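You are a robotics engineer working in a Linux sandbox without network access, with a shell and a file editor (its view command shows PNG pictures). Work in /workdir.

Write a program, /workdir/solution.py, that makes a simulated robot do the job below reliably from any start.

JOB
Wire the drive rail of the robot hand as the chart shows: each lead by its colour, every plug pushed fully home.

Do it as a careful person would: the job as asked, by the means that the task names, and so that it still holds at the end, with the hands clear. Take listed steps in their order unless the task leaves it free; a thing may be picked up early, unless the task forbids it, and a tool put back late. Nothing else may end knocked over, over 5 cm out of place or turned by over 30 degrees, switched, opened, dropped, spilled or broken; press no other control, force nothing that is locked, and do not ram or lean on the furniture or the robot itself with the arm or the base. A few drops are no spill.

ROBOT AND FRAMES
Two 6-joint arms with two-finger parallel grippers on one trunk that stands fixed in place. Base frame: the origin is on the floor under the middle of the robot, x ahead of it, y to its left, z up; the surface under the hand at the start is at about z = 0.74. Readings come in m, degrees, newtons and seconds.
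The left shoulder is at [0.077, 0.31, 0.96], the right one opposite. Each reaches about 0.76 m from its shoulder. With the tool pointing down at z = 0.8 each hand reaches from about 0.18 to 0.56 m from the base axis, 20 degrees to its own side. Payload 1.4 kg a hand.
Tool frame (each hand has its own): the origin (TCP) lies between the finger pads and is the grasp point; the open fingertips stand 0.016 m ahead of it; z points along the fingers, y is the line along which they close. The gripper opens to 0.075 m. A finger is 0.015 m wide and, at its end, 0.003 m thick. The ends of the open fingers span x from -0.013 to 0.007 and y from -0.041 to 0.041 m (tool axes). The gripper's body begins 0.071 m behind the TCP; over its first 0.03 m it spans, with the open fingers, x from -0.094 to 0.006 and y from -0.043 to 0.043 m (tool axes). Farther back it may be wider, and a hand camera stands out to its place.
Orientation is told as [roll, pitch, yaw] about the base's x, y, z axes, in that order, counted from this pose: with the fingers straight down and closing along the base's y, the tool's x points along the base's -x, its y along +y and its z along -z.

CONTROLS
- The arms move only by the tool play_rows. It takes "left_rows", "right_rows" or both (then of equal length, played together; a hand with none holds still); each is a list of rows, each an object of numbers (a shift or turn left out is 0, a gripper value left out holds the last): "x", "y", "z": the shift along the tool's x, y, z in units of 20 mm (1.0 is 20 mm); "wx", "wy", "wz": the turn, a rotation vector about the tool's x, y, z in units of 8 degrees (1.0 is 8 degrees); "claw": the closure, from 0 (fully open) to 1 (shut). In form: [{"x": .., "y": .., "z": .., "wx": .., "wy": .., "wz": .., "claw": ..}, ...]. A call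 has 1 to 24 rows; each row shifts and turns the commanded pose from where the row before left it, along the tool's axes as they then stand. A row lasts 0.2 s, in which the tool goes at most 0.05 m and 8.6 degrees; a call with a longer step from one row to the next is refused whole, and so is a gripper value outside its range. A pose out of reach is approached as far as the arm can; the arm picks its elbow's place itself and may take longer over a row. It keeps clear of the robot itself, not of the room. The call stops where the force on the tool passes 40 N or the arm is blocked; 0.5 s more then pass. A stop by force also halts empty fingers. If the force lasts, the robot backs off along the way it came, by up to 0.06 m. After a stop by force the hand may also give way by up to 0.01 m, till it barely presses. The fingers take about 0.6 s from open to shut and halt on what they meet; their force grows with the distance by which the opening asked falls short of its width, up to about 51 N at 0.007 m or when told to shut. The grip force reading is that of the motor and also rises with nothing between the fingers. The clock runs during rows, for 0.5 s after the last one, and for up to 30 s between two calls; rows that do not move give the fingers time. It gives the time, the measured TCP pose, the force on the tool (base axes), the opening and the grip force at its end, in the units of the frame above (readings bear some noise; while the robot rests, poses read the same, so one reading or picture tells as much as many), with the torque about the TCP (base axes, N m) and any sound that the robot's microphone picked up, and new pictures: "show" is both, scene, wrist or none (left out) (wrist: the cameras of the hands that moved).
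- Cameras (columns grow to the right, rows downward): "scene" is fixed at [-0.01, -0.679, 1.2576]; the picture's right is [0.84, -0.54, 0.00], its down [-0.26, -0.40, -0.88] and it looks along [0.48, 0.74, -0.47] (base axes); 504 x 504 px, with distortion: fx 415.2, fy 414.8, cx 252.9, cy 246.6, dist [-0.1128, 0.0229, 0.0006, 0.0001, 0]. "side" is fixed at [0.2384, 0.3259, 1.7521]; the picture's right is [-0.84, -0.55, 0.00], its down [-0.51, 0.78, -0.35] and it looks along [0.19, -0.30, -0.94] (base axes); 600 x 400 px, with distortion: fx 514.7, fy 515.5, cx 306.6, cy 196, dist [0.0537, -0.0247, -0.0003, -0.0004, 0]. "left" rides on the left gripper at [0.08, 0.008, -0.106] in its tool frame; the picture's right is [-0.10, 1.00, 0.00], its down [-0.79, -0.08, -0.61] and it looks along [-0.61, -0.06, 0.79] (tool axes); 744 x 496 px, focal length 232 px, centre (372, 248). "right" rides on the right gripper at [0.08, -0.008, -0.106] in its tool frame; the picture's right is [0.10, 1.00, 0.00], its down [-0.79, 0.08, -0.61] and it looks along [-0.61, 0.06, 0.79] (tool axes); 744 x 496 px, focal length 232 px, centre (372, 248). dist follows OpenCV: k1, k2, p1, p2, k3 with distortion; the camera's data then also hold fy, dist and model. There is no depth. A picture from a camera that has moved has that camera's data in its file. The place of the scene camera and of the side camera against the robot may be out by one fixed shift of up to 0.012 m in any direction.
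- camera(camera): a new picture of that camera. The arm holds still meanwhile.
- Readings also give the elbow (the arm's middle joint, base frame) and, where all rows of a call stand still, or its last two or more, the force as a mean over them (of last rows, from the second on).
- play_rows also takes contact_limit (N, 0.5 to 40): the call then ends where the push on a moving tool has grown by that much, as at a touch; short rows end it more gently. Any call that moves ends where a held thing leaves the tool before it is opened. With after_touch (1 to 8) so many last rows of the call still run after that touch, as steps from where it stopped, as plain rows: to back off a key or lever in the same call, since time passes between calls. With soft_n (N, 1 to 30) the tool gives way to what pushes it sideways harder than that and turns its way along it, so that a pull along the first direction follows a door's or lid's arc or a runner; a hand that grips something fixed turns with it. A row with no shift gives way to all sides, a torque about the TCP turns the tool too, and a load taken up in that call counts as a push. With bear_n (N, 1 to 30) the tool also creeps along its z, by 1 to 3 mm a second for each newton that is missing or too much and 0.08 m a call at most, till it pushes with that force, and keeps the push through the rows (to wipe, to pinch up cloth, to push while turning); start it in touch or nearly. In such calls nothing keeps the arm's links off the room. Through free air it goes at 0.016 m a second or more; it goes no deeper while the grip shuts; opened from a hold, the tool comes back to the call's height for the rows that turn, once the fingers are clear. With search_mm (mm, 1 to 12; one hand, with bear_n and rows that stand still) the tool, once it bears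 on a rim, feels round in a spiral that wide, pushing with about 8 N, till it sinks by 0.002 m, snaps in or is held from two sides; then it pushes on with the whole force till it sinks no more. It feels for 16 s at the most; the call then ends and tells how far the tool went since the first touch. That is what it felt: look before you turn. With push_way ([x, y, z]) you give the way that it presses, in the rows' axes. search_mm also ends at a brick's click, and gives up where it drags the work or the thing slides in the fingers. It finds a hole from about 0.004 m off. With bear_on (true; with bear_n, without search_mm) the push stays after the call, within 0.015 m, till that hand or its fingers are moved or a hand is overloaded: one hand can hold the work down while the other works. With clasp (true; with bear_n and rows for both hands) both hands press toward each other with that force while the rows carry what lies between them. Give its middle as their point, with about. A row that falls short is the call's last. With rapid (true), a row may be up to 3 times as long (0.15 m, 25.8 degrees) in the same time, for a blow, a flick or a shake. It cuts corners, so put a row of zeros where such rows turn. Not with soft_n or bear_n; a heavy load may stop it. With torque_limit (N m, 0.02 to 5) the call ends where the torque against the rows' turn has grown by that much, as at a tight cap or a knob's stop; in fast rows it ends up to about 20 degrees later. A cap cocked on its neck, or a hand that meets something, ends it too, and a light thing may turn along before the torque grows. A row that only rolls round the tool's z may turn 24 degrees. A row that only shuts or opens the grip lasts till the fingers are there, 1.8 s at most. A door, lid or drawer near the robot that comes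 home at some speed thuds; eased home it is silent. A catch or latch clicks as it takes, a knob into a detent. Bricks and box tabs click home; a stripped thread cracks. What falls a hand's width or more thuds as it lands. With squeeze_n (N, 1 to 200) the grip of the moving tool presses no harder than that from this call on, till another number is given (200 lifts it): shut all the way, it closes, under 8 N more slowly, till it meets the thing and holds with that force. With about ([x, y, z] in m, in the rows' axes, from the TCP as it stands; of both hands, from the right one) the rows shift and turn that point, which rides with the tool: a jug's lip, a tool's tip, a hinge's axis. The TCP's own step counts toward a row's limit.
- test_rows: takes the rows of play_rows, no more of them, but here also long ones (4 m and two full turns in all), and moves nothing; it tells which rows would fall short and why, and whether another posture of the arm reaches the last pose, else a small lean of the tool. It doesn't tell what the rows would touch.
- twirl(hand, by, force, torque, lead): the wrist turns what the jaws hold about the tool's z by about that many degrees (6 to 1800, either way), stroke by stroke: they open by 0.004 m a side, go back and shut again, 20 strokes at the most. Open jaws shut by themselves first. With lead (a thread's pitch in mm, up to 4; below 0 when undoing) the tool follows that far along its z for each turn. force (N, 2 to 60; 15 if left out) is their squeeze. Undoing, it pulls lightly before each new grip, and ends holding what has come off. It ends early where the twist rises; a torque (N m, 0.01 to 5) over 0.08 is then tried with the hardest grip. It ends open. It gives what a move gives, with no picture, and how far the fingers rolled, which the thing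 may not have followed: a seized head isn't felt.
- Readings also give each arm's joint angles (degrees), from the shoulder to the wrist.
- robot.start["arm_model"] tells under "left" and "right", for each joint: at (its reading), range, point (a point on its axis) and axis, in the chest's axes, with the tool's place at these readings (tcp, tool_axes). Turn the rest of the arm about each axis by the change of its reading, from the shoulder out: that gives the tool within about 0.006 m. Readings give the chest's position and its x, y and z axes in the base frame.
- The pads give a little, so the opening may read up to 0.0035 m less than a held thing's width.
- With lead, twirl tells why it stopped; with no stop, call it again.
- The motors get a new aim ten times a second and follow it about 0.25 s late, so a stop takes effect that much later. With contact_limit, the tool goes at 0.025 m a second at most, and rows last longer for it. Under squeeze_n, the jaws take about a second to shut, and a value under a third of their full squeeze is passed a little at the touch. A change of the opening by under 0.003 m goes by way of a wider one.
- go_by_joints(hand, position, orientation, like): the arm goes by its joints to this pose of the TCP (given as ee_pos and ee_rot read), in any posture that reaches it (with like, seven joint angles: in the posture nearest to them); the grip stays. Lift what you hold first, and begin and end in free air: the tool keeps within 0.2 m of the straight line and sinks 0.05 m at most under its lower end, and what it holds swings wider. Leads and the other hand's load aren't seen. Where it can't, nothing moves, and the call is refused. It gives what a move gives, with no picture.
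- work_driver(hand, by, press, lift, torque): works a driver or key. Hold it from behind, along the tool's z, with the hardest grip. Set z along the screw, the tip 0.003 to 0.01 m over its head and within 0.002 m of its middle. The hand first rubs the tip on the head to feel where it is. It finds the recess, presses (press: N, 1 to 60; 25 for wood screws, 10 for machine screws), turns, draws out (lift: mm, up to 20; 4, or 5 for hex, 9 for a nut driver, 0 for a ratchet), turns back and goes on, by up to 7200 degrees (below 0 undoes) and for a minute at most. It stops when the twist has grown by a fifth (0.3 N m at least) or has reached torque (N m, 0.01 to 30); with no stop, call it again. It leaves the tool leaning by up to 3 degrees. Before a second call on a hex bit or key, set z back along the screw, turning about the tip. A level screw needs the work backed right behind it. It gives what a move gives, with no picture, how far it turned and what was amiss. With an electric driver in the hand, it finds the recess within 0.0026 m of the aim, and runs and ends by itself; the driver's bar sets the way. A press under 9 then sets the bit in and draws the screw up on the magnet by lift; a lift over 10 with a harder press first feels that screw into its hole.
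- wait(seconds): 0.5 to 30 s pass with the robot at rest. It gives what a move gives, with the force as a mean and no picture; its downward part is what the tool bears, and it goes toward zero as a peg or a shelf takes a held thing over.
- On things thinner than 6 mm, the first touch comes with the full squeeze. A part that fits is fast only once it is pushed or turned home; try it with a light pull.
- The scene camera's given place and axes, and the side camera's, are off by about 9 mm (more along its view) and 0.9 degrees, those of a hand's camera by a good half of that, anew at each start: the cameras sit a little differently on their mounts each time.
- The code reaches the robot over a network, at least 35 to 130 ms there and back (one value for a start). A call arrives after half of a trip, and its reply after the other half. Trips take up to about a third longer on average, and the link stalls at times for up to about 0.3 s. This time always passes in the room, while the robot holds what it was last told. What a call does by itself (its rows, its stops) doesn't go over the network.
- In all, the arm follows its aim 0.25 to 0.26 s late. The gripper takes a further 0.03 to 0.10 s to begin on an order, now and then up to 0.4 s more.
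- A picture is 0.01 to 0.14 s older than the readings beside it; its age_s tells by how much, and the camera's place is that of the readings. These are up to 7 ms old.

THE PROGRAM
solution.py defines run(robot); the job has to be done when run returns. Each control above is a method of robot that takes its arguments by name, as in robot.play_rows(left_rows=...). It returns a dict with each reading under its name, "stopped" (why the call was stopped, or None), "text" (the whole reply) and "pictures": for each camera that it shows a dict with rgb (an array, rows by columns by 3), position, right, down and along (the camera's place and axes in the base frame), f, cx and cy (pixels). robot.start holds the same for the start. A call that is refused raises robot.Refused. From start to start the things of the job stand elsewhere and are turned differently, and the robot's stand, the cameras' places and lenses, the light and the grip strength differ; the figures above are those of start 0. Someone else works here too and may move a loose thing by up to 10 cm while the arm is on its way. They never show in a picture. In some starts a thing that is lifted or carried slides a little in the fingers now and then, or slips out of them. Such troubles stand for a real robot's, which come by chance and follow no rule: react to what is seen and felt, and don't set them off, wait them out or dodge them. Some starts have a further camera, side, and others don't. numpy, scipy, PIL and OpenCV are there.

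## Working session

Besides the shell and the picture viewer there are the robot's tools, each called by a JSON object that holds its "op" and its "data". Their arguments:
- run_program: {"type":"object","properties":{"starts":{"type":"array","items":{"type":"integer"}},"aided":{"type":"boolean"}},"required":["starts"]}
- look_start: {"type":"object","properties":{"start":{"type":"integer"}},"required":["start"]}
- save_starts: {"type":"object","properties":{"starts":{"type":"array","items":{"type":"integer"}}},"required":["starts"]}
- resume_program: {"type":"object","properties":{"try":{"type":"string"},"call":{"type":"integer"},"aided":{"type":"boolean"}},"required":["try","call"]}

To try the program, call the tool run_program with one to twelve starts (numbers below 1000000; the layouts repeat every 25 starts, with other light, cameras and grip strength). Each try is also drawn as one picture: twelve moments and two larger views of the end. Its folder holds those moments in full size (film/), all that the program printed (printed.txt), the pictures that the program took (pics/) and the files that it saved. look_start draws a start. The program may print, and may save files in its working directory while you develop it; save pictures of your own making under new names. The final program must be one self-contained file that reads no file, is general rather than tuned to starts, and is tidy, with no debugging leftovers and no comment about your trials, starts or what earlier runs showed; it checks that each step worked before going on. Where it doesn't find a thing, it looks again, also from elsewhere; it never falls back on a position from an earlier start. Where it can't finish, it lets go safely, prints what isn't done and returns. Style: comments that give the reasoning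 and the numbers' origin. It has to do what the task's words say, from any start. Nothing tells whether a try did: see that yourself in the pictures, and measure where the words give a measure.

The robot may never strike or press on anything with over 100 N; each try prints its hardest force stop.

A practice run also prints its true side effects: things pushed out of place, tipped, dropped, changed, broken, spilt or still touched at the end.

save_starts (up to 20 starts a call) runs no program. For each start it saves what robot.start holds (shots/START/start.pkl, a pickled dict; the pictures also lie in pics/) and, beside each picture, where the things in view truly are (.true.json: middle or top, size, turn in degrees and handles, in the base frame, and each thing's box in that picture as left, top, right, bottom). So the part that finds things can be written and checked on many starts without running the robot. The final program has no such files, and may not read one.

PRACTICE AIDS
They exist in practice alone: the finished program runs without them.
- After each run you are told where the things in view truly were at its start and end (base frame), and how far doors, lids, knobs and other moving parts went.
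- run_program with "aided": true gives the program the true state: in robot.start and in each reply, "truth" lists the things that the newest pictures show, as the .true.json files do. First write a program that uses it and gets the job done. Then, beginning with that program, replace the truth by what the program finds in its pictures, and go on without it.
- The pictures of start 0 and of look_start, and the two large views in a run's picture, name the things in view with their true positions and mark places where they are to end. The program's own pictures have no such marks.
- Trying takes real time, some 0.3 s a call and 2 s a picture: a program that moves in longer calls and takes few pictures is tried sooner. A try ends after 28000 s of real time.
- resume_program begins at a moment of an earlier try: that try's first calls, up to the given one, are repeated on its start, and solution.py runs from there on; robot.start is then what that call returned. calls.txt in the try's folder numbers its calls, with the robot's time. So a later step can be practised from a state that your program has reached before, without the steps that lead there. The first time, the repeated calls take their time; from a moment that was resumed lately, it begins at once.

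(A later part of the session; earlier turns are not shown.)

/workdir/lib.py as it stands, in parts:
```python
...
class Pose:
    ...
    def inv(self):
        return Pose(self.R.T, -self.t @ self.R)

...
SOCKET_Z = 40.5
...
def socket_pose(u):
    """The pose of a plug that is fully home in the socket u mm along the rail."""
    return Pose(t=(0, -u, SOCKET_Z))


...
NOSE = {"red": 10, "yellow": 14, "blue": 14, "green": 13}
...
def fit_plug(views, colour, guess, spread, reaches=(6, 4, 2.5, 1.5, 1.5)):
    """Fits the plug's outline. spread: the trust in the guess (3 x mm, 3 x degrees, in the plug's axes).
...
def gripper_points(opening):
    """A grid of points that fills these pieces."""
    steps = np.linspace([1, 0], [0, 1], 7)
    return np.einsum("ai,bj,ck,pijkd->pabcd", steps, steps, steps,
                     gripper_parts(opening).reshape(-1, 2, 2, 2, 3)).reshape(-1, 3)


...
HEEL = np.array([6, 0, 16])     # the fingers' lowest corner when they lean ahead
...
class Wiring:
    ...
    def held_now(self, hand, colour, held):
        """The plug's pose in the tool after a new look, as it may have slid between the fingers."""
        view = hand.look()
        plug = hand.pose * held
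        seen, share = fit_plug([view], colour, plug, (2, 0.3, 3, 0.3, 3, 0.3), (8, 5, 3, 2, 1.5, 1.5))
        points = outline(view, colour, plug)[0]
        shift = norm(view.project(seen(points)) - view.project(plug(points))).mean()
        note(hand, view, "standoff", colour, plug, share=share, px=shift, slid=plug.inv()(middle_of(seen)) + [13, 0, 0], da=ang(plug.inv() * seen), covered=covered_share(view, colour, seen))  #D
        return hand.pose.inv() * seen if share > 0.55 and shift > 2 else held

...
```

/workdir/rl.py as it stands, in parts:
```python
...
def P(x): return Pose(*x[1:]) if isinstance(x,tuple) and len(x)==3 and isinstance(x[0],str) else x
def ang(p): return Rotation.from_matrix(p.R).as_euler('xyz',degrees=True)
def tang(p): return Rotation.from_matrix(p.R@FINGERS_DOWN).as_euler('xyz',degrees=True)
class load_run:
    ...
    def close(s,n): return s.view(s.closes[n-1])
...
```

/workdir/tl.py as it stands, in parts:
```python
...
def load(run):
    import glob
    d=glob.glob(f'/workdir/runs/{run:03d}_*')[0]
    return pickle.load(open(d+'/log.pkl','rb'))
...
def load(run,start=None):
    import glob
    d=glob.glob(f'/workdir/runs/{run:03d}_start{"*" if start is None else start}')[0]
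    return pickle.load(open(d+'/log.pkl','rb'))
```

```bash
cd /workdir && sed -n 270,520p src/g_job.py; cat ms.py rl.py pr.sh
```

```text
            last = snapped
            snapped |= press(((min(depth + 2, nose + 1), y, z), force))
            if last and force > 20:
                break
        press((tip() - trim, 0))
        say("    in" if snapped else "    NOSNAP", *log)  #D
        if not snapped:
            note(hand, hand.look(), "home", colour, hand.pose * held, tip=tip())  #D
            self.pull_out(hand, colour, held, u)
        return snapped

    def pull_out(self, hand, colour, held, u):
        """Draws the held plug straight out of socket u, no harder than needed."""
        socket = socket_pose(u)
        for force in (6, 12, 18, 24, 30):
            depth, y, z = (hand.pose * held)((NOSE[colour], 0, 0)) - socket.t
            if depth < 0:
                break
            self.press(hand, colour, held, u, ((depth - 8, y, z), -force))
        hand.move(socket.moved((-NOSE[colour] - 13, 0, 0)) * held.inv(), step=8)

    def let_go(self, hand, opening):
        hand.grip(opening)
        back = hand.pose.R[:, 2] * [-1, -1, 0]
        hand.move(hand.pose.moved(10 * back + (0, 0, 25)), hand.pose.moved(35 * back + (0, 0, 55)), step=15)

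    def lay_down(self, hand, colour, tool):
        """Takes the plug, if the hand still has it, over the cords and down to where the tool has this pose."""
        if hand.width > GRIP_READS[colour] - 3:
            here = hand.pose
            high = max(here.t[2], tool.t[2] + CARRY_Z - AXIS_Z)
            if hand.move(*(p.moved((0, 0, high - p.t[2])) for p in (here, tool)), step=16):
                self.come_down(hand, tool.moved((0, 0, 0.5)))
        self.let_go(hand, WIDTH[colour] + 8)

    def plug_in(self, hand, colour, plug, u):
        """One try at taking a free plug to socket u. If that fails, the plug is laid down again."""
        held = self.pick(hand, colour, plug)
        if held is None:
            return False
        # The plug comes down close to the front, inside of all cords.
        start = hand.pose
        over, before = (socket_pose(u).moved((-NOSE[colour] - 13, 0, z)) * held.inv() for z in (CARRY_Z - SOCKET_Z, 0))
        if (self.carry(hand, colour, lift_off(start, start * held), [over.moved((-12, 0, 0))], [over, before])
                and self.insert(hand, colour, self.held_now(hand, colour, held), u)):
            self.seated.add(u)
            self.let_go(hand, WIDTH[colour] + 8)
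        else:
            self.lay_down(hand, colour, start)
        return u in self.seated

    def turn_round(self, around, u):
        """Moves a free plug that no hand reaches at the lean for the sockets, with more upright fingers."""
        colour, plug = around.colour, around.plug
        yaw = np.clip(np.clip(yaw_of(plug), -20, 20), yaw_of(plug) - 100, yaw_of(plug) + 100)
        # The cord is stiff, so the plug stays best where it would swing to round a point of the cord.
        swung = Pose(rot((0, 0, yaw)), plug((-70, 0, 0)))((70 - BODY / 2, 0, 0))
        places = [lying(x, swung[1] + y, yaw) for x in range(-200, -49, 10) for y in range(-90, 91, 10)]
        places.sort(key=lambda p: (60 * around.at_grip(p, 6, 0.05) + norm(middle_of(p) - swung) / 50
                                   + abs(u_of(p) - u) / 200))
        for pitch, turn in ((25, 0), (12, 0), (0, 0), (0, 180)):
            grasp = grasp_pose(plug, pitch, turn)
            way = [grasp.moved(HOVER), grasp, *lift_off(grasp, plug)]
            if not (self.fits(grasp, WIDTH[colour] + 9) and self.hand_for(*way)):
                continue
            for place in places[:60]:
                goal = grasp_pose(place, pitch, turn)
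                good = abs(yaw) > 20 or self.fits(grasp_pose(place), 25) and self.hand_for(*route(place, u))
                hand = good and self.fits(goal, 25) and self.hand_for(*way, goal.moved((0, 0, 60)), goal)
                if hand:
                    say(f"  turn {pitch} {turn} to {middle_of(place)} {yaw:.0f}")  #D
                    held = self.pick(hand, colour, plug, pitch, turn)
                    if held:
                        self.carry(hand, colour, lift_off(hand.pose, hand.pose * held))
                        self.lay_down(hand, colour, goal)
                    return True
        return False

    def draw_out(self, around, u):
        """Pinches the plug's own cord and draws the plug back from under or between the other leads."""
        plug, cord = around.plug, around.cord
        pinches = []
        for k in range(4, 26, 2):
            along = cord[k - 2] - cord[k + 2]
            place = Pose(rot((0, 0, np.degrees(np.arctan2(along[1], along[0])))), cord[k])
            crowding = around.crowding(place, -8, 12, 10, 1)
            # Upright fingers can hold the cord either way round, but then need more room before them.
            for pitch, turn, extra in ((20, 0, 0), (35, 0, 0.3), (0, 0, 1), (0, 180, 1)):
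                if pitch or k > 6:
                    pinches.append((60 * crowding + k / 10 + extra, place, pitch, turn))
        for _, place, pitch, turn in sorted(pinches, key=lambda p: p[0]):
            pinch = tool_on(place.moved(turn=(0, 0, turn)), pitch, -1.5)     # the tips must be on the table
            if not (self.fits(pinch, 14) and self.hand_for(pinch.moved(HOVER), pinch)):
                continue
            # The plug trails after the pinch, so a way straight back leaves it pointing at the rail.
            drags = []
            for heading in yaw_of(plug) + np.arange(-60, 61, 15):
                for length in (35, 50, 65, 80, 100):
                    way = rot((0, 0, heading)) @ [-length, 0, 0]
                    end = lying(*(middle_of(plug) + way)[:2], (heading + yaw_of(plug)) / 2)
                    swept = around.crowding(Pose(rot((0, 0, heading)), place.t), -length - 8, 0, 8)
                    if -215 < middle_of(end)[0] < -55:
                        drags.append((60 * around.at_grip(end, 6, 0.05) + 30 * swept + length / 70 + abs(heading) / 60
                                      + abs(heading - yaw_of(plug)) / 100 + abs(u_of(end) - u) / 300, *way))
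            for _, *way in sorted(drags)[:15]:
                goal = pinch.moved(way)
                hand = self.fits(goal, 14) and self.hand_for(pinch.moved(HOVER), pinch, goal)
                if hand and self.travel(hand, pinch.moved(HOVER), 14):
                    hand.look()
                    if self.come_down(hand, pinch):
                        hand.grip(0)
                        note(hand, hand.look(), "pinch", around.colour, plug, way=np.array(way), heel=hand.pose(HEEL), pitch=tang(pinch))  #D
                        if hand.width > 1:
                            hand.move(pinch.moved((0, 0, 5)), goal.moved((0, 0, 5)), goal.moved((0, 0, 3)), step=8)
                    self.let_go(hand, 14)
                    return True
        return False

    def seat(self, colour, plug, u, failures):
        """Gets this plug into socket u, or else makes it easier to take. Gives whether it is in."""
        view = self.close_view(plug)
        plug = nearest(view.plugs[colour], plug, 14)
        if plug is None:
            note_map(view, "gone")  #D
            return False
        around = Surroundings(view, colour, plug)
        hand = self.fits(grasp_pose(plug), WIDTH[colour] + 9) and self.hand_for(*route(plug, u))
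        note_map(view, f"{colour} {u} crowd {around.at_grip():.3f} {hand and hand.side}", around=around)  #D
        # Every third try goes the other way, in case the pictures mislead.
        free = (around.at_grip() < CROWDED) != (failures % 3 == 2)
        if not free and self.draw_out(around, u):
            return False
        if hand:
            return self.plug_in(hand, colour, plug, u)
        if not self.turn_round(around, u):
            self.draw_out(around, u)
        return False

    def unplug(self, colour, plug, u):
        """Takes a plug out of socket u. Gives the hand that then holds it and its pose in the tool, or None."""
        self.seated.discard(u)
        hand = self.hand_for(*route(plug, u))
        held = hand and self.pick(hand, colour, plug)
        if not held:
            return None
        self.pull_out(hand, colour, held, u)
        return hand, held

    # ------------------------------------------------------------ the leads

    def plugs_for(self, lead, todo):
        """The loose plugs meant for a lead that isn't begun. Bus leads are taken from the row's ends."""
        plugs = self.loose[lead[0]]
        pairs = [other for other in todo if other[0] == "green"]
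        if lead[0] != "green":
            return plugs[:2]
        return plugs[:2] if lead is pairs[0] else plugs[:-3:-1] if lead is pairs[-1] else []

    def next_lead(self, todo):
        """The lead whose plugs lie free and whose cord, once wired, will hang over the fewest loose plugs."""
        def cost(lead):
            colour, left, right = lead
            if {left, right} & self.seated:
                return -1
            own, inset = self.plugs_for(lead, todo), 0.2 * (right - left)
            sweep = np.float32([(0, left - 15), (0, right + 15), (-110, right + 20 - inset), (-170, right - 2 * inset),
                                (-170, left + 2 * inset), (-110, left - 20 + inset)])
            inside = [cv2.pointPolygonTest(sweep, (middle_of(p)[0], u_of(p)), True)
                      for plugs in self.loose.values() for p in plugs if p not in own]
            crowded = sum(Surroundings(p.view, colour, p).at_grip() > CROWDED for p in own)
            return np.clip(0.5 + np.array(inside) / 30, 0, 1).sum() + 0.8 * crowded + 5 * (2 - len(own))

        say("  plan", *[f"{lead[1]}:{cost(lead):.1f}" for lead in todo])  #D
        return min(todo, key=cost)

    def first_move(self, lead, todo):
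        """The plug to begin with and its socket. Left goes to left, so that the cord isn't twisted."""
        colour, left, right = lead
        plugs = self.plugs_for(lead, todo)
        if not plugs:
            return None, left
        if colour == "green":
            view = plugs[0].view
            others = [p for p in view.plugs[colour] if p is not plugs[0]]
            if others and (costs := link_costs(view, plugs[0], others)).min() < LINKED:
                plugs = [plugs[0], others[costs.argmin()]]
            if others: say("  pair", np.sort(costs)[:3])  #D
        a, b = min(plugs, key=u_of), max(plugs, key=u_of)
        # The shorter way first, as it drags the other plug less; but not across that other plug.
        moves = [(abs(u_of(a) - left) + 500 * (left > u_of(b) - 25), a, left),
                 (abs(u_of(b) - right) + 500 * (right < u_of(a) + 25), b, right)]
        return min(moves, key=lambda move: move[0])[1:]

    def wire(self, lead, todo):
        colour, left, right = lead
        failures = 0
        while not {left, right} <= self.seated and failures < 9:
            if left in self.seated or right in self.seated:
                done, u = (left, right) if left in self.seated else (right, left)
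                plug = self.find_partner(colour, done, u)
            else:
                if failures:
                    self.survey(((0, 0), (40, 80), (-40, -80))[(failures - 1) % 3])
                plug, u = self.first_move(lead, todo)
            failures = 0 if plug and self.seat(colour, plug, u, failures) else failures + (1 if plug else 3)
        if colour == "green" and {left, right} <= self.seated:
            other = self.find_partner(colour, left, right)
            say("  PAIR", "unsure" if other is None else "ok" if other.t[0] == 0 else "WRONG")  #D

    def check_seats(self):
        """Looks at each seated plug from above, where its back end stands out against the table."""
        for middle in (40, 200, 380, 590):
            view = self.look_from(middle, [(x, 220, pitch) for x in (-80, -100, -120, -160) for pitch in (15, 22)])
            view.plugs = {}; note_map(view, "end")  #D
            say("  seats", *[f"{v}: {seat_gap(view, c, v)}" for c, *us in LEADS for v in us if abs(v - middle) < 120])  #D

    def wire_all(self):
        for _ in range(2):
            todo = [lead for lead in LEADS if not set(lead[1:]) <= self.seated]
            while todo:
                self.survey()
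                lead = self.next_lead(todo)
                say("==", lead)  #D
                self.wire(lead, todo)
                todo.remove(lead)
        self.check_seats()
        self.park()


class Stuck(Exception):
    pass


def run(robot):
    hands = find_bearings(robot)
    wiring = Wiring(hands)
    try:  #D
        wiring.wire_all()
    finally:  #D
        dump(wiring)  #D
import sys,cv2,numpy as np
# ms.py run start cols scale n n n ... (maps; dN for close-ups)
a=sys.argv; d=f'runs/{int(a[1]):03d}_start{a[2]}'; c=int(a[3]); s=float(a[4])
ims=[cv2.resize(cv2.imread(f'{d}/d{int(n[1:]):03d}.png' if n[0]=='d' else f'{d}/m{int(n):03d}.jpg'),(int(1000*s),int(720*s)),interpolation=cv2.INTER_AREA) for n in a[5:]]
while len(ims)%c: ims.append(ims[0]*0)
cv2.imwrite('v/a.png',np.vstack([np.hstack(ims[i:i+c]) for i in range(0,len(ims),c)]))
# helpers to reload views of a run: V=load_run(run,start); V.map(n) / V.close(n) -> View with pose, plugs, fingers
from lib import *
import pickle,glob,json
from PIL import Image
np.set_printoptions(suppress=True,precision=1,linewidth=170)
def P(x): return Pose(*x[1:]) if isinstance(x,tuple) and len(x)==3 and isinstance(x[0],str) else x
def ang(p): return Rotation.from_matrix(p.R).as_euler('xyz',degrees=True)
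def tang(p): return Rotation.from_matrix(p.R@FINGERS_DOWN).as_euler('xyz',degrees=True)
class load_run:
    def __init__(s,run,st):
        s.d=f'runs/{int(run):03d}_start{st}'; s.R,s.M=pickle.load(open(s.d+'/rec.pkl','rb'))
        s.files={}
        for f in sorted(glob.glob(s.d+'/pics/*.json')):
            if 'left' in f or 'right' in f: s.files.setdefault(tuple(np.round(1000*np.array(json.load(open(f))['position']),1)),f)
        s.maps=[r for r in s.R if r['colour'] is None]; s.closes=[r for r in s.R if r['colour']]
    def view(s,r):
        f=s.files[tuple(np.round(r['read'],1))]; p=json.load(open(f)); p['rgb']=np.array(Image.open(f[:-5]+'.png').convert('RGB'))
        v=View(p,r['white']); v.pose=P(r['pose']); v.fingers=np.unpackbits(r['fingers']).reshape(v.grey.shape).astype(np.float32); v.file=f; v.r={k:P(x) for k,x in r.items()}
        if 'plugs' in r: v.plugs={c:[P(x) for x in l] for c,l in r['plugs'].items()}
        return v
    def map(s,n): return s.view(s.maps[n-1])
    def close(s,n): return s.view(s.closes[n-1])
def show(v,k=1): return cv2.resize(np.clip((v.rgb/255)**.75*280,0,255).astype(np.uint8),None,fx=k,fy=k,interpolation=cv2.INTER_CUBIC)[::-1,::-1,::-1].copy()
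#!/bin/bash
# pr.sh run start
cat runs/$(printf %03d $1)_start$2/log.txt | sed 's/  */ /g; s/\[ /[/g; s/ \]/]/g; s/-0\. /0 /g; s/\. / /g; s/\.\]/]/g' | sed "s/|\? *\(left\|right\) joints allow.*//" | cut -c1-${3:-260}
```

```bash
cd /workdir && for s in 12 21 22; do ./pr.sh 14 $s 330 | grep -A1 NOSNAP; done; python - <<'E'
import cv2,numpy as np
L=[(12,20),(12,21),(21,20),(21,21),(21,26),(22,33),(22,34),(22,67),(22,68)]
ims=[cv2.imread(f'runs/014_start{s}/d{n:03d}.png') for s,n in L]
cv2.imwrite('v/a.png',np.vstack([np.hstack(ims[i:i+3]) for i in (0,3,6)]))
E
```

```text
 NOSNAP [-2.6 1.5 -0.3] F10 [7.3 0.3 1.1] F16 [11.4 1.2 1.6] F21 [13 2.4 2.1] F26 [13.9 3.1 2.8] F31 [15.1 3.6 3.5] F35 [16.1 4.7 4.2] F0 [7 0.7 0.3]
 362 l d21 home: [-4.4 -216 40.8] [-1.3 2.1 -0.8] tip [5.6 -0.2 -0] w 12.5 n 20
 NOSNAP [-2 0 -0.1] F10 [8 -0.4 2.8] F16 [12 -0.5 4] F21 [14.5 -0.9 5.1] F26 [15.9 -1.5 6] F31 [17.1 -1.2 6.4] F35 [18.5 -1.3 7.6] F0 [12.5 1.3 2.8]
 377 r d21 home: [-1.7 -521.3 41.3] [0.7 1.3 0.4] tip [11.3 -0.2 0.5] w 15.0 n 24
--
 NOSNAP [-2.7 0.4 -0.4] F10 [5.6 -0.6 0.5] F16 [8.6 -0.5 0.3] F21 [13 -0.9 0.8] F26 [15.6 -1.1 1.9] F31 [17 -1.2 2.6] F35 [18.8 -1 4] F0 [12.2 2 -0.5]
 500 r d26 home: [-1.4 -521.3 38.1] [0.6 1.2 0.4] tip [11.5 -0.3 -2.7] w 15.0 n 24
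 NOSNAP F0 [-0.6 3 -1.7] [-1.8 -1 0.7] F10 [4.6 -0.9 0.2] F16 [5.7 -1.5 0.3] F21 [6.8 -2.6 0.9] F26 [7.8 -2.3 0.9] F31 [-5.2 -2.2 -1.9] F35 [-4.6 -3.1 -1.7] F0 [2.4 -3 -0.9]
 662 r d34 home: [-11.1 -669.4 39.6] [0.2 -1.3 0.2] tip [1.9 -0.3 -0.6] w 14.8 n 15
--
 NOSNAP [-0.8 0.4 0.7] F10 [7.1 -0.6 1.6] F16 [10.9 -1.1 2.6] F21 [13.6 -1 2.8] F26 [14.7 -1.3 3.4] F31 [15.5 -1.3 4.2] F35 [9.1 -0.9 0.3] F0 [9.1 0.3 0.4]
 1304 l d68 home: [-1.2 -0.3 39.9] [0.5 0.2 0.1] tip [8.8 -0.3 -0.6] w 12.3 n 8
```

View /workdir/v/a.png

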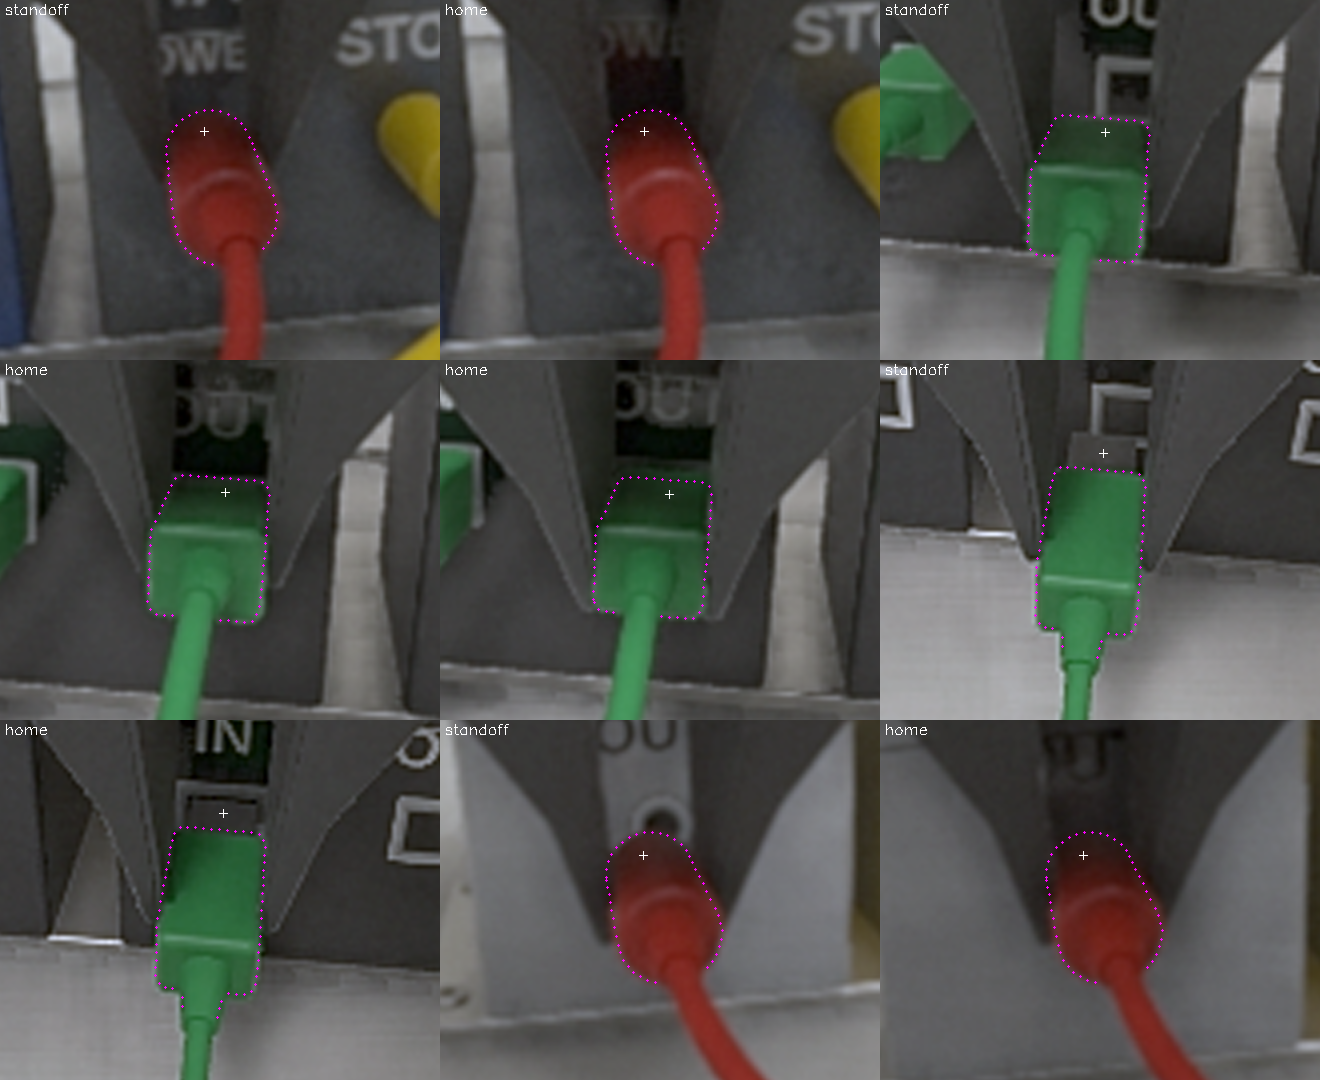

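```bash
cd /workdir && cat > m29.py <<'E'
from rl import *
import sys,re
run=sys.argv[1]
for st in sys.argv[2:]:
    L=load_run(run,st); txt=open(L.d+'/log.txt').read().split('\n')
    for i,r in enumerate(L.closes):
        if r['name']=='standoff':
            tool,plug=P(r['tool']),P(r['plug']); held=tool.inv()*plug
            t=socket_pose(0)*held.inv()
            x,y,z=t(gripper_points(r['width'])).T
            k=[j for j,l in enumerate(txt) if f' d{i+1} standoff' in l][0]
            res=re.sub(r'\s+',' ',txt[k+1])
            f0=res[res.rfind('F0'):]
            snapF=re.findall(r'F(\d+) \[[^\]]*\]S',res)
            print(st,f'd{i+1}',r['colour'][:3],r['side'][0],f'{-plug.t[1]:.0f}','pitch',f'{tang(t)[1]:.0f}','heel',t(HEEL)-[0,0,SOCKET_Z],'front',f'{x[z<82].max():.1f}',res.split()[0],snapF,f0[:28])
E
python m29.py 14 12 21 22 20
```

```text
12 d3 blu r 290 pitch -35 heel [-19.9   0.   -5.3] front -4.6 in ['21'] F0 [16.8 -0.8 0. ]
12 d6 blu l 154 pitch -35 heel [-19.2   0.   -5.2] front -4.2 in ['26'] F0 [14.3 -3.1 0.3]
12 d11 yel l 252 pitch -35 heel [-18.4   0.   -4.2] front -3.8 in ['21'] F0 [16.3 0.1 -0.1]
12 d14 yel l 78 pitch -35 heel [-17.7   0.1  -3.2] front -3.2 in ['21'] F0 [15.4 -0.1 -0.1]
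12 d17 red l 4 pitch -35 heel [-18.7   0.   -4.5] front -4.1 STOP [] e
12 d20 red l 215 pitch -39 heel [-9.7  0.  -0.3] front 2.0 NOSNAP [] F0 [7. 0.7 0.3]
12 d27 red l 214 pitch -35 heel [-18.1   0.   -5.8] front -3.2 in ['21'] F0 [ 9.5 0.9 -0.8]
12 d30 gre r 384 pitch -34 heel [-21.8   0.   -5.2] front -6.1 in ['21'] F0 [14. 0.6 -0.2]
12 d33 gre r 327 pitch -35 heel [-21.6   0.   -5.1] front -6.1 in ['21'] F0 [14.4 -0.1 0.4]
12 d36 gre r 423 pitch -34 heel [-20.6   0.   -5. ] front -5.0 in ['21'] F0 [14.8 0.8 -0.4]
12 d39 gre r 614 pitch -34 heel [-22.3   0.   -5.5] front -6.5 in ['26'] F0 [15.2 -0.1 -0.1]
12 d42 gre r 668 pitch -34 heel [-23.3   0.   -5.1] front -7.4 in ['31'] F0 [15.2 -0.1 0.8]
12 d45 gre r 576 pitch -35 heel [-25.4   0.   -4.9] front -9.9 in ['26'] F0 [15.5 1. 1. ]
12 d53 gre r 481 pitch -36 heel [-17.9  -0.   -4.9] front -3.8 in ['31'] F0 [15. -0.1 1.4]
21 d3 gre r 331 pitch -35 heel [-19.6  -0.   -4.9] front -4.5 in ['26'] F0 [14.8 -0.5 0.4]
21 d6 gre r 390 pitch -35 heel [-20.1   0.   -5.3] front -4.6 in ['21'] F0 [14.2 -0.6 1.2]
21 d9 gre r 428 pitch -35 heel [-19.6  -0.   -5.3] front -4.5 in ['21'] F0 [14.2 -0.3 1.8]
21 d12 gre r 483 pitch -35 heel [-19.7  -0.   -5.7] front -4.2 in ['21'] F0 [14.4 -1.2 2.3]
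21 d15 gre r 574 pitch -35 heel [-18.9  -0.   -5.6] front -3.6 in ['21'] F0 [14.6 1.1 1.1]
21 d20 gre r 516 pitch -36 heel [-16.2  -0.   -4.6] front -2.4 NOSNAP [] F0 [12.5 1.3 2.8]
21 d25 gre r 516 pitch -35 heel [-20.7  -0.   -8.1] front -5.4 NOSNAP [] F0 [12.2 2. -0.5]
21 d30 gre r 519 pitch -35 heel [-20.4  -0.   -6. ] front -5.4 in ['26'] F0 [13.8 1.8 1.7]
21 d33 gre r 616 pitch -35 heel [-17.5  -0.   -5.6] front -2.5 in ['21'] F0 [14.2 0.7 2.2]
21 d36 gre r 670 pitch -35 heel [-20.1   0.   -5. ] front -4.8 in ['26'] F0 [14.8 0.5 2. ]
21 d39 blu l 291 pitch -34 heel [-18.9   0.   -5.7] front -3.4 in ['21'] F0 [15.6 1.5 -1.7]
21 d42 blu l 151 pitch -35 heel [-18.2   0.   -5.6] front -3.2 in ['26'] F0 [16.1 0.8 -0.6]
21 d45 yel l 78 pitch -35 heel [-17.8   0.   -5.4] front -2.6 in ['26'] F0 [16.3 1. -0.3]
21 d49 yel l 256 pitch -34 heel [-20.8   0.   -5.3] front -5.1 in ['21'] F0 [16.6 1.8 -1.3]
21 d52 red l 3 pitch -35 heel [-17.9   0.   -5.2] front -2.9 in ['31'] F0 [11.2 -0.1 1.7]
21 d56 red l 219 pitch -35 heel [-19.9   0.   -5.6] front -5.0 in ['21'] F0 [11.3 0.8 0.4]
22 d3 gre r 386 pitch -35 heel [-19.8  -0.   -5.8] front -4.6 in ['21'] F0 [13.9 -0.5 -0.1]
22 d6 gre r 323 pitch -35 heel [-20.4   0.   -5.5] front -5.3 in ['21'] F0 [15. -0.6 -0.2]
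22 d9 gre r 479 pitch -35 heel [-20.7   0.   -5.8] front -5.7 in ['21'] F0 [13.4 0.2 0.4]
22 d12 gre r 423 pitch -36 heel [-16.1   0.   -3.4] front -2.4 in ['21'] F0 [13.6 0.7 0.1]
22 d17 gre r 571 pitch -36 heel [-19.2   0.   -5.1] front -4.6 in ['31'] F0 [13.9 0.3 2.9]
22 d23 gre r 519 pitch -35 heel [-19.4  -0.   -5.7] front -4.4 in ['21'] F0 [13.5 1.2 0.8]
22 d28 gre r 665 pitch -35 heel [-18.9  -0.   -5.6] front -3.8 miss [] ]
22 d29 gre r 669 pitch -26 heel [-18.6   0.1  -1. ] front 2.5 miss [] F0 [ 0.7 -0.2 -1.8] [-1.3 -0
22 d30 gre r 667 pitch -16 heel [-19.4  -0.    1.9] front 9.9 miss [] F0 [ 1.3 -0.5 -2.6] [-1. -0.
22 d31 gre r 667 pitch -16 heel [-19.4  -0.    1.9] front 9.9 miss [] F0 [-0.6 0.1 -2.7] [-1. 0.7 
22 d32 gre r 667 pitch -16 heel [-19.4  -0.    1.9] front 9.9 miss [] F0 [-0.3 -0.2 0.8] [-1.6 1.7
22 d33 gre r 664 pitch -16 heel [-19.4  -0.    1.9] front 9.9 STOP [] e
22 d40 gre r 667 pitch -35 heel [-20.6  -0.   -5.9] front -5.1 in ['21'] F0 [12.8 -0.1 0.5]
22 d43 gre r 612 pitch -34 heel [-22.2  -0.   -5.6] front -6.4 in ['21'] F0 [14.1 -0.9 0.1]
22 d46 blu l 290 pitch -35 heel [-18.8   0.   -5.5] front -3.4 in ['21'] F0 [14.1 1.4 0. ]
22 d49 blu l 148 pitch -35 heel [-15.9  -0.   -4.9] front -1.4 in ['26'] F0 [13.8 1.2 0. ]
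22 d52 yel l 75 pitch -35 heel [-17.    0.   -5.2] front -1.8 in ['21'] F0 [14.7 1.5 0.3]
22 d60 yel l 252 pitch -34 heel [-21.    0.   -7.2] front -5.2 miss [] ]
22 d61 yel l 246 pitch -27 heel [-22.2   0.   -5.7] front -0.4 in ['21'] F0 [12.8 3.3 -0.6]
22 d64 red l 212 pitch -35 heel [-20.3   0.   -4.7] front -5.5 in ['21'] F0 [12.6 2.9 -0.5]
22 d67 red l -4 pitch -35 heel [-14.4   0.   -4.7] front -0.2 STOP [] m
22 d71 red l -0 pitch -36 heel [-16.1   0.   -5.1] front -2.6 in ['31'] F0 [11.9 -1.3 2.6]
20 d3 gre l 331 pitch -34 heel [-20.3   0.   -4.7] front -4.5 in ['21'] F0 [16. 1.7 -0.3]
20 d7 gre l 386 pitch -35 heel [-16.7   0.   -4.9] front -2.1 in ['21'] F0 [14.6 2.5 -1.3]
20 d10 gre r 480 pitch -35 heel [-20.4   0.   -5.8] front -5.1 in ['21'] F0 [14.2 -0.9 0.3]
20 d13 gre r 427 pitch -35 heel [-19.1  -0.   -5.9] front -3.7 in ['21'] F0 [14.1 -1.1 0.5]
20 d16 gre r 572 pitch -35 heel [-19.1   0.   -6. ] front -3.7 in ['21'] F0 [13.8 -0.1 0.8]
20 d19 gre r 517 pitch -35 heel [-18.8   0.   -5.9] front -3.5 in ['21'] F0 [14. -0.5 0.8]
20 d22 gre r 616 pitch -35 heel [-21.   -0.   -5.2] front -5.7 in ['21'] F0 [14.4 -0.4 0.4]
20 d25 gre r 669 pitch -34 heel [-20.8   0.   -5.8] front -5.3 in ['26'] F0 [13.1 0.1 1.3]
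20 d28 blu l 295 pitch -35 heel [-19.5   0.   -5.1] front -4.4 in ['21'] F0 [15.7 -0.2 0.6]
20 d33 blu l 148 pitch -35 heel [-18.8  -0.   -4.4] front -3.9 in ['31'] F0 [17. 1.1 2.2]
20 d36 yel l 77 pitch -35 heel [-18.6   0.   -5. ] front -3.1 in ['26'] F0 [15.4 0.2 0.7]
20 d40 yel l 256 pitch -34 heel [-19.8   0.   -4.6] front -4.5 in ['21'] F0 [17. 0.8 -1. ]
20 d43 red l 216 pitch -35 heel [-18.1   0.   -4.7] front -3.6 in ['26'] F0 [12.5 1.3 1.1]
20 d46 red l 1 pitch -35 heel [-18.8   0.   -4.5] front -4.1 in ['26'] F0 [13.3 -0.6 1. ]
```

```bash
cd /workdir && ./pr.sh 14 12 260 | sed -n '/d15 hover/,/d21 home/p'; echo; ./pr.sh 14 22 260 | sed -n '/d26 hover/,/d30 standoff/p';  echo; ./pr.sh 14 22 260 | sed -n '/d58 hover/,/d62/p'; echo; ./pr.sh 14 21 260 | sed -n '/d23 hover/,/d26 home/p'
```

```text
 284 l d15 hover: [-45.1 -10.8 5.7] [0.1 0.6 -28.6] share 1.00 moved [1.1 -1.3 -0.7] w 22.9 n 24
 290 l d16 shut: [-45.4 -9.5 6] [0.3 0 -28.6] share 0.67 heel 1.53 covered 0.00 held [-11.9 0 23] w 12.2 n 21
 carry [0 -2.3 -0.4] w 12.2
 carry [0 -1.2 2.8] w 12.2
 carry [0.1 -1.6 2.4] w 12.2
 295 l d17 standoff: [-23.4 -3.8 43.4] [-0.3 0.2 -0.5] share 0.78 px 0.44 slid [-1.4 -0.1 0.8] da [0 1 -0.1] covered 0.00 w 12.2 n 14
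 STOP left [-19.9 -0.9 52]
 in [-2.7 0 -0.5] F10 [6.8 -0.1 1.6] F16 [10.4 -0.5 1.7] F21 [13.5 -0.5 2.1] F26 [18.1 -0.6 3.5]S F31 [13.1 -1 -0.5] F0 [13.4 -0.9 -0.4]
 m21 partner rgggggg n 40
 m22 red 216 crowd 0.000 left [-60.8 -65.3 6.3] [0 0.6 -20.4] rgg n 24
 327 l d18 hover: [-48 -70.3 6.4] [0.2 0.8 -20.8] share 1.00 moved [0.6 -0.5 0.2] w 22.4 n 37
 332 l d19 shut: [-48.5 -68.2 6.6] [0.9 0.1 -20.4] share 0.91 heel 6.27 covered 0.00 held [-1.8 0 21.8] w 12.5 n 7
 carry [6 -0.7 2.3] w 12.5
 carry [9.2 2.1 7.5] w 12.5
 carry [5.4 2.1 5.7] w 12.5
 340 l d20 standoff: [-17.5 -215.4 46.1] [0.6 -1.6 -0.1] share 1.00 px 0.37 slid [-2.5 0.1 0.9] da [0 1.5 -0.1] covered 0.00 w 12.5 n 26
 NOSNAP [-2.6 1.5 -0.3] F10 [7.3 0.3 1.1] F16 [11.4 1.2 1.6] F21 [13 2.4 2.1] F26 [13.9 3.1 2.8] F31 [15.1 3.6 3.5] F35 [16.1 4.7 4.2] F0 [7 0.7 0.3]
 362 l d21 home: [-4.4 -216 40.8] [-1.3 2.1 -0.8] tip [5.6 -0.2 -0] w 12.5 n 20

 575 r d26 hover: [-137.7 -594.3 6.6] [0.1 -0.1 17.3] share 1.00 moved [0 0.1 -1] w 24.5 n 39
 579 r d27 shut: [-137.9 -594.7 7.3] [-0.1 -0.1 17.8] share 0.84 heel 1.60 covered 0.00 held [-12.7 0 22.3] w 15.0 n 34
 carry [-0.3 1.1 0.1] w 14.8
 carry [2 2.4 1.1] w 14.8
 carry [2.1 2.5 2] w 14.8
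 585 r d28 standoff: [-24.9 -664.9 43.2] [0.4 -0.1 0.8] share 0.68 px 6.68 slid [-0.5 -0.1 -3.7] da [0 -9.3 0] covered 0.00 w 14.8 n 19
 miss [-2.9 0.5 -0.2] F10 [2.8 0 -0.3]
 597 r d29 standoff: [-26.5 -668.7 39.6] [0.1 0.2 0.1] share 0.84 px 2.49 slid [1 0.1 -1.9] da [0 -9.5 0] covered 0.00 w 14.8 n 19
 miss F0 [0.7 -0.2 -1.8] [-1.3 -0.2 0.1] F10 [3.3 -0.8 -1.2]
 608 r d30 standoff: [-25.3 -666.7 40.5] [-0.3 0 0.4] share 0.95 px 1.09 slid [1.1 0.1 -1.6] da [0 -4.4 -0.1] covered 0.00 w 14.8 n 19

 1166 l d58 hover: [-69.3 -158.8 9.4] [0 -1.8 -33.9] share 0.93 moved [-1.3 -0.5 2.7] w 22.8 n 22
 1170 l d59 shut: [-67.2 -155 9.8] [0.5 -0.2 -33.6] share 0.42 heel 2.59 covered 0.00 held [-15.4 0 21.9] w 12.5 n 17
 carry [1.8 4.4 -2] w 12.5
 carry [1 4.9 -1.5] w 12.5
 carry [0.6 4.2 -1.6] w 12.5
 1177 l d60 standoff: [-26.9 -251.9 37.7] [0.2 0.5 -0.1] share 0.75 px 2.13 slid [0.4 -0.1 -0.3] da [0 -7.6 -0.3] covered 0.00 w 12.5 n 21
 miss [-2 0.6 -0.6] F10 [1.8 2.4 -1]
 1188 l d61 standoff: [-26.5 -246 35.8] [0.8 0.6 0.2] share 0.83 px 0.23 slid [0.7 -0.1 -0.3] da [0 -1 -0.2] covered 0.00 w 12.5 n 18
 in F0 [-0.8 2.6 -3.8] [-1.6 -0.1 0.2] F10 [9.2 1.7 1] F16 [12.9 2.7 1.8] F21 [18.1 3.3 2.6]S F26 [19.4 3.7 2.8] F0 [12.8 3.3 -0.6]
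 m85 survey rr n 32
 m86 survey rr n 32
 m87 survey n 37
 plan 0:0.0
== ('red', 0, 216)
 m88 red 216 crowd 0.000 left [-73.6 -13.6 6] [0 0.7 -23.4] rr n 21
 1234 l d62 hover: [-60.2 -20.2 5.7] [0.1 0.8 -24.1] share 1.00 moved [1.5 -1.4 -0.2] w 23.0 n 25

 433 r d23 hover: [-132.3 -476.1 8.8] [-10.8 -0.7 76.2] share 0.78 moved [-1 1.4 1.8] w 24.3 n 12
 438 r d24 shut: [-133.4 -476.6 10.4] [0.2 -0.1 76.4] share 0.60 heel 2.25 covered 0.00 held [-15.6 0 21.2] w 15.4 n 11
 carry [-0.5 1.7 -2] w 15.4
 carry [1.5 -5.5 -0.7] w 15.0
 carry [-0.8 2.1 1] w 15.0
 478 r d25 standoff: [-28.8 -516.1 38.1] [0.7 0.1 0.7] share 0.79 px 1.70 slid [-0.8 -0.1 1.1] da [0 -6.5 0.1] covered 0.00 w 15.0 n 33
 NOSNAP [-2.7 0.4 -0.4] F10 [5.6 -0.6 0.5] F16 [8.6 -0.5 0.3] F21 [13 -0.9 0.8] F26 [15.6 -1.1 1.9] F31 [17 -1.2 2.6] F35 [18.8 -1 4] F0 [12.2 2 -0.5]
 500 r d26 home: [-1.4 -521.3 38.1] [0.6 1.2 0.4] tip [11.5 -0.3 -2.7] w 15.0 n 24
```

```bash
cd /workdir && cat > m30.py <<'E'
from rl import *
import sys,re
run=sys.argv[1]
for st in sys.argv[2:]:
    L=load_run(run,st); txt=open(L.d+'/log.txt').read().split('\n'); out=[]
    for i,r in enumerate(L.closes):
        if r['name']=='standoff':
            v=L.close(i+1); plug=P(r['plug']); c=r['colour']; seen=plug
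            for k in range(3):
                seen,share=fit_plug([v],c,seen,(2,0.3,3,0.3,4,0.3),(8,5,3,2,1.5,1.5) if k==0 else (3,2,1.5))
            _,s0=fit_plug([v],c,plug,(.3,0.3,.3,0.3,.3,0.3),(1.5,))
            d=plug.inv()*seen
            k=[j for j,l in enumerate(txt) if f' d{i+1} standoff' in l][0]
            res=txt[k+1].split()[0]
            tipd=d((NOSE[c],0,0))-(NOSE[c],0,0)
            out.append(f"d{i+1}{c[0]} {ang(d)[1]:.0f}/{tipd[0]:.0f},{tipd[2]:.0f}/{s0*10:.0f}>{share*10:.0f}{'' if res=='in' else ' '+res.upper()}")
    print(st,' | '.join(out))
E
python m30.py 14 12 14 15 17 20 21 22
```

```text
12 d3b -0/-2,1/9>9 | d6b -4/-2,1/6>6 | d11y 1/-3,1/9>9 | d14y -10/-4,4/5>4 | d17r 2/-3,1/8>8 STOP | d20r 3/-5,1/9>10 NOSNAP | d27r -1/0,0/8>9 | d30g 0/-1,0/8>8 | d33g 3/-1,-1/8>8 | d36g 1/-1,-0/8>8 | d39g -1/-0,0/9>9 | d42g 0/0,-0/9>9 | d45g 1/-1,-0/10>10 | d53g 1/-5,1/7>8
14 d3g -4/2,1/6>7 | d6g -5/2,2/6>7 | d9g -4/1,2/6>6 | d12g -4/1,1/6>7 | d15g -2/1,0/7>7 | d18g -4/2,1/6>7 | d21g -4/2,1/6>6 | d28g -5/3,1/5>7 | d31y -5/0,2/3>4 | d34y -1/-1,1/8>8 | d37r 1/-1,0/7>7 | d40r 1/-4,1/9>9 | d43b 1/-1,-0/7>8 | d67b -12/-4,5/5>4
15 d3b -1/-1,0/8>8 | d10b -6/1,3/6>7 | d13y -3/0,1/4>5 STOP | d17y -1/-1,0/9>9 | d20r 1/-2,1/8>8 | d23r 0/-2,1/8>8 | d26g 2/-6,1/7>9 | d29g 3/-5,-0/6>8 | d32g 2/-4,0/7>8 | d35g -1/-5,2/6>9 | d38g -1/-4,2/7>8 | d41g 1/-2,0/7>8 | d46g -2/-5,2/7>9 MISS | d47g 5/-1,-1/8>9 | d50g 2/-4,0/7>9
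17 d3b -2/2,0/8>8 | d6g -4/-0,2/7>7 | d10g -2/-2,2/8>8 | d13g -4/-1,2/7>7 | d16g -3/3,0/7>8 | d19g -5/2,1/7>7 | d22g -5/1,2/7>8 STOP | d25g -4/1,1/7>8 | d29g -0/-1,0/8>8 | d32y -1/0,1/4>4 | d35y -0/-2,1/8>8 MISS | d36y -1/-1,1/8>8 | d39r -1/-2,1/7>8 | d42r 2/-3,0/7>7
20 d3g -1/-2,0/8>9 | d7g -2/-5,2/7>9 | d10g -3/1,1/7>8 | d13g -4/-1,2/7>8 | d16g -3/-1,2/7>9 | d19g -2/-1,1/8>9 | d22g -6/0,3/6>8 | d25g -4/0,2/7>9 | d28b -1/-2,1/7>8 | d33b -2/-2,1/4>5 | d36y -6/-3,3/4>4 | d40y 0/-3,1/8>9 | d43r 1/-4,1/7>8 | d46r 2/-2,0/7>7
21 d3g 2/-2,0/8>9 | d6g 0/1,-1/9>9 | d9g 0/-0,-0/8>8 | d12g -2/1,-0/8>9 | d15g 0/-1,-0/9>8 | d20g 5/-4,-1/7>9 NOSNAP | d25g -7/-1,4/6>8 NOSNAP | d30g -6/-0,2/8>8 | d33g 1/-3,0/8>8 | d36g -0/-1,0/8>8 | d39b -1/-1,1/9>9 | d42b 0/-2,0/8>8 | d45y -3/-3,2/6>6 | d49y -1/-1,1/10>10 | d52r 1/-2,1/8>8 | d56r -1/-2,1/10>10
22 d3g -1/2,-1/10>8 | d6g -4/1,1/9>9 | d9g -4/-0,2/8>9 | d12g 1/-3,0/9>8 | d17g -1/-1,1/8>9 | d23g -3/-0,1/8>8 | d28g -22/-0,4/3>9 MISS | d29g -18/3,4/6>9 MISS | d30g -9/2,1/9>9 MISS | d31g -9/2,1/9>10 MISS | d32g -9/2,1/9>10 MISS | d33g -9/2,1/9>9 STOP | d40g -2/2,-1/9>9 | d43g 0/2,-1/9>9 | d46b -0/-1,0/7>8 | d49b -3/-4,1/4>5 | d52y -1/-2,0/4>4 | d60y -11/3,4/3>8 MISS | d61y -2/2,-0/8>9 | d64r 1/-4,1/7>8 | d67r 2/-4,0/7>8 STOP | d71r 2/-3,0/8>8
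```

```bash
cd /workdir && for s in 12 14 15 17 20 21 22; do echo $s; ./pr.sh 14 $s | grep seats; done; ls runs/014_start20 | grep -v '^[md][0-9]'; head -c 1500 runs/014_start20/printed.txt
```

```text
12
 seats 0: -0.1/0.93 78: -0.9/0.60 151: 0.5/0.79
 seats 216: 0.7/0.88 254: -0.1/1.00 151: 0.7/0.53 292: 0.5/0.97
 seats 292: 0.5/0.92 330: 0.3/0.90 387: 0.1/0.95 427: 0.0/0.99 481: -0.6/0.73
 seats 481: -0.6/0.97 521: 0.0/0.00 575: -0.1/0.89 615: 0.0/0.99 669: 0.1/1.00
14
 seats 0: -5.6/0.20 78: -1.0/0.02 151: 3.4/0.01
 seats 216: -0.9/0.95 254: 0.0/1.00 151: 0.9/0.46 292: 0.3/0.99
 seats 292: 0.3/0.97 330: 0.4/0.98 387: 0.5/0.88 427: 0.3/0.92 481: 0.5/0.91
 seats 481: 0.2/0.99 521: 0.2/0.97 575: 0.4/0.92 615: -0.3/0.97 669: 0.1/0.91
15
 seats 0: -0.3/1.00 78: 0.1/0.62 151: 0.5/0.86
 seats 216: 0.4/0.89 254: 0.3/0.98 151: 0.7/0.69 292: 0.5/0.92
 seats 292: 0.4/0.99 330: 0.4/0.85 387: -1.1/0.97 427: 0.5/0.90 481: 0.2/0.95
 seats 481: 0.0/0.95 521: -0.0/0.91 575: -0.0/0.91 615: -0.1/0.98 669: -0.4/0.99
17
 seats 0: 0.2/0.93 78: 0.7/0.59 151: 0.0/0.00
 seats 216: -7.4/0.06 254: 0.0/0.00 151: 0.0/0.00 292: 0.0/0.00
 seats 292: 3.6/0.74 330: 3.9/0.88 387: 4.4/0.95 427: 5.2/0.73 481: 5.4/0.59
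 seats 481: 0.2/0.97 521: 0.3/0.96 575: 0.5/0.91 615: 0.5/0.96 669: 0.4/0.94
20
 seats 0: 0.1/0.93 78: 0.8/0.57 151: 0.3/0.75
 seats 216: 0.2/0.99 254: 0.5/1.00 151: 0.3/0.49 292: 0.6/0.97
 seats 292: 0.0/0.00 330: -3.9/0.05 387: -0.7/0.16 427: 16.7/0.50 481: 15.3/0.48
 seats 481: 0.1/0.98 521: 0.2/0.94 575: 0.1/0.78 615: 0.2/0.99 669: 0.2/0.80
21
 seats 0: -0.3/0.95 78: 0.8/0.56 151: 0.5/0.77
 seats 216: 0.5/0.99 254: 0.4/0.99 151: 0.6/0.59 292: 0.6/0.96
 seats 292: 0.5/0.91 330: -0.1/0.89 387: 0.2/0.99 427: -0.0/0.89 481: -0.1/0.89
 seats 481: -0.0/0.99 521: -0.1/0.89 575: 0.4/0.86 615: 0.4/0.95 669: 0.2/0.94
22
 seats 0: 0.1/0.94 78: 0.2/0.61 151: -2.2/0.85
 seats 216: 0.5/0.99 254: -0.4/0.93 151: -1.9/0.71 292: 0.5/0.82
 seats 292: 0.5/0.92 330: 0.3/0.95 387: -0.7/0.84 427: 0.4/0.97 481: 0.1/0.97
 seats 481: 0.3/0.99 521: 0.4/0.96 575: -0.1/0.94 615: 0.4/0.99 669: 0.3/0.97
calls.txt
film
film.png
log.txt
pics
printed.txt
rec.pkl
solution.py
seated 14 real 2631 STOP=2 pinch:=2 turn=1 gone=6
```

```bash
cd /workdir
ls shots/24 shots/24/pics; python - <<'E'
import json,glob
for f in glob.glob('shots/24/pics/*.true.json')[:1]:
    print(json.dumps(json.load(open(f)))[:1500])
E
```

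```text
shots/24:
pics
start.pkl

shots/24/pics:
000_left.json
000_left.png
000_left.true.json
000_right.json
000_right.png
000_right.true.json
000_scene.json
000_scene.png
000_scene.true.json
000_side.json
000_side.png
000_side.true.json
{"time_s": 0.0, "things": [{"name": "red lead", "centre": [0.252, 0.288, 0.744], "corners": [[0.184, 0.271, 0.741], [0.336, 0.26, 0.748], [0.338, 0.307, 0.747], [0.183, 0.306, 0.741]], "top_z": 0.748, "box": [397, 174, 438, 232]}, {"name": "red plug", "centre": [0.359, 0.307, 0.747], "size": [0.014, 0.014, 0.046], "yaw": -92.0, "tilt": 90, "foot_top_z": [0.74, 0.754], "box": [405, 232, 415, 247]}, {"name": "red plug", "centre": [0.357, 0.259, 0.747], "size": [0.014, 0.014, 0.046], "yaw": -94.0, "tilt": 88, "foot_top_z": [0.74, 0.755], "box": [388, 222, 398, 238]}, {"name": "yellow lead", "centre": [0.347, 0.255, 0.743], "corners": [[0.283, 0.257, 0.742], [0.415, 0.21, 0.747], [0.429, 0.257, 0.747], [0.291, 0.287, 0.742]], "top_z": 0.747, "box": [368, 205, 415, 255]}, {"name": "yellow plug", "centre": [0.451, 0.25, 0.747], "size": [0.014, 0.014, 0.05], "yaw": -106.0, "tilt": 90, "foot_top_z": [0.74, 0.754], "box": [368, 254, 382, 269]}, {"name": "yellow plug", "centre": [0.437, 0.204, 0.747], "size": [0.014, 0.014, 0.05], "yaw": -106.0, "tilt": 90, "foot_top_z": [0.74, 0.754], "box": [355, 241, 368, 256]}, {"name": "blue lead", "centre": [0.323, 0.129, 0.743], "corners": [[0.265, 0.127, 0.742], [0.385, 0.085, 0.747], [0.4, 0.131, 0.747], [0.272, 0.161, 0.742]], "top_z": 0.747, "box": [330, 208, 358, 223]}, {"name": "blue plug", "centre": [0.422, 0.124, 0.747], "size": [0.014, 0.014, 0.05], "yaw": -107.0, "tilt": 90, "foot_top_z": [0.74, 0.754], "box": [330, 222, 344, 236]}, {"
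```

View /workdir/shots/24/pics/000_right.png

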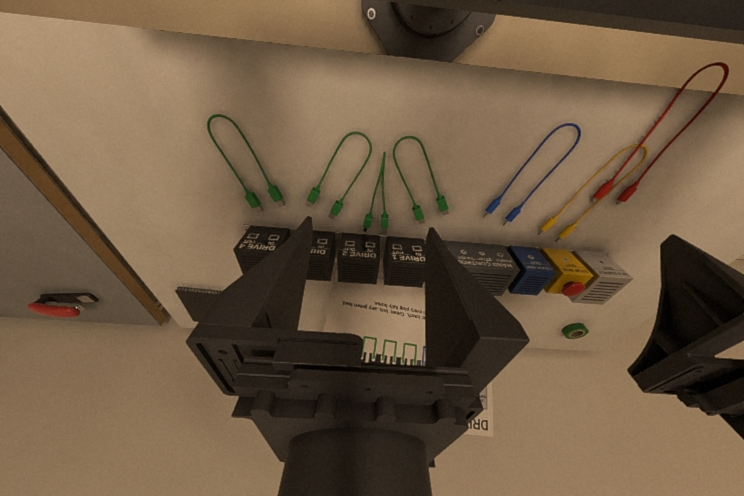

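```bash
cd /workdir && ls runs | tr '\n' ' '; python - <<'E'
import cv2,numpy as np,json,glob
d=json.load(open('shots/24/pics/000_scene.true.json'))
print([(t['name'],t['centre'],t.get('box')) for t in d['things'] if 'plug' not in t['name'] and 'lead' not in t['name']])
ims=[]
for s in range(25):
    im=cv2.imread(f'shots/{s}/pics/000_scene.png')[60:260,230:470]
    im=cv2.resize(im,None,fx=1.3,fy=1.3,interpolation=cv2.INTER_CUBIC); cv2.putText(im,str(s),(3,14),0,.5,(0,255,255)); ims.append(im)
cv2.imwrite('v/a.png',np.vstack([np.hstack(ims[i:i+5]) for i in range(0,25,5)]))
E
```

```text
003_start0 004_start11 005_start0 005_start1 005_start10 005_start11 005_start2 005_start3 005_start4 005_start5 005_start6 005_start7 005_start8 005_start9 006_start4 007_start4 008_start4 009_start4 010_start4 011_start4 012_start0 012_start4 013_start4 014_start12 014_start13 014_start14 014_start15 014_start16 014_start17 014_start18 014_start19 014_start20 014_start21 014_start22 014_start24 015_start20 []
```

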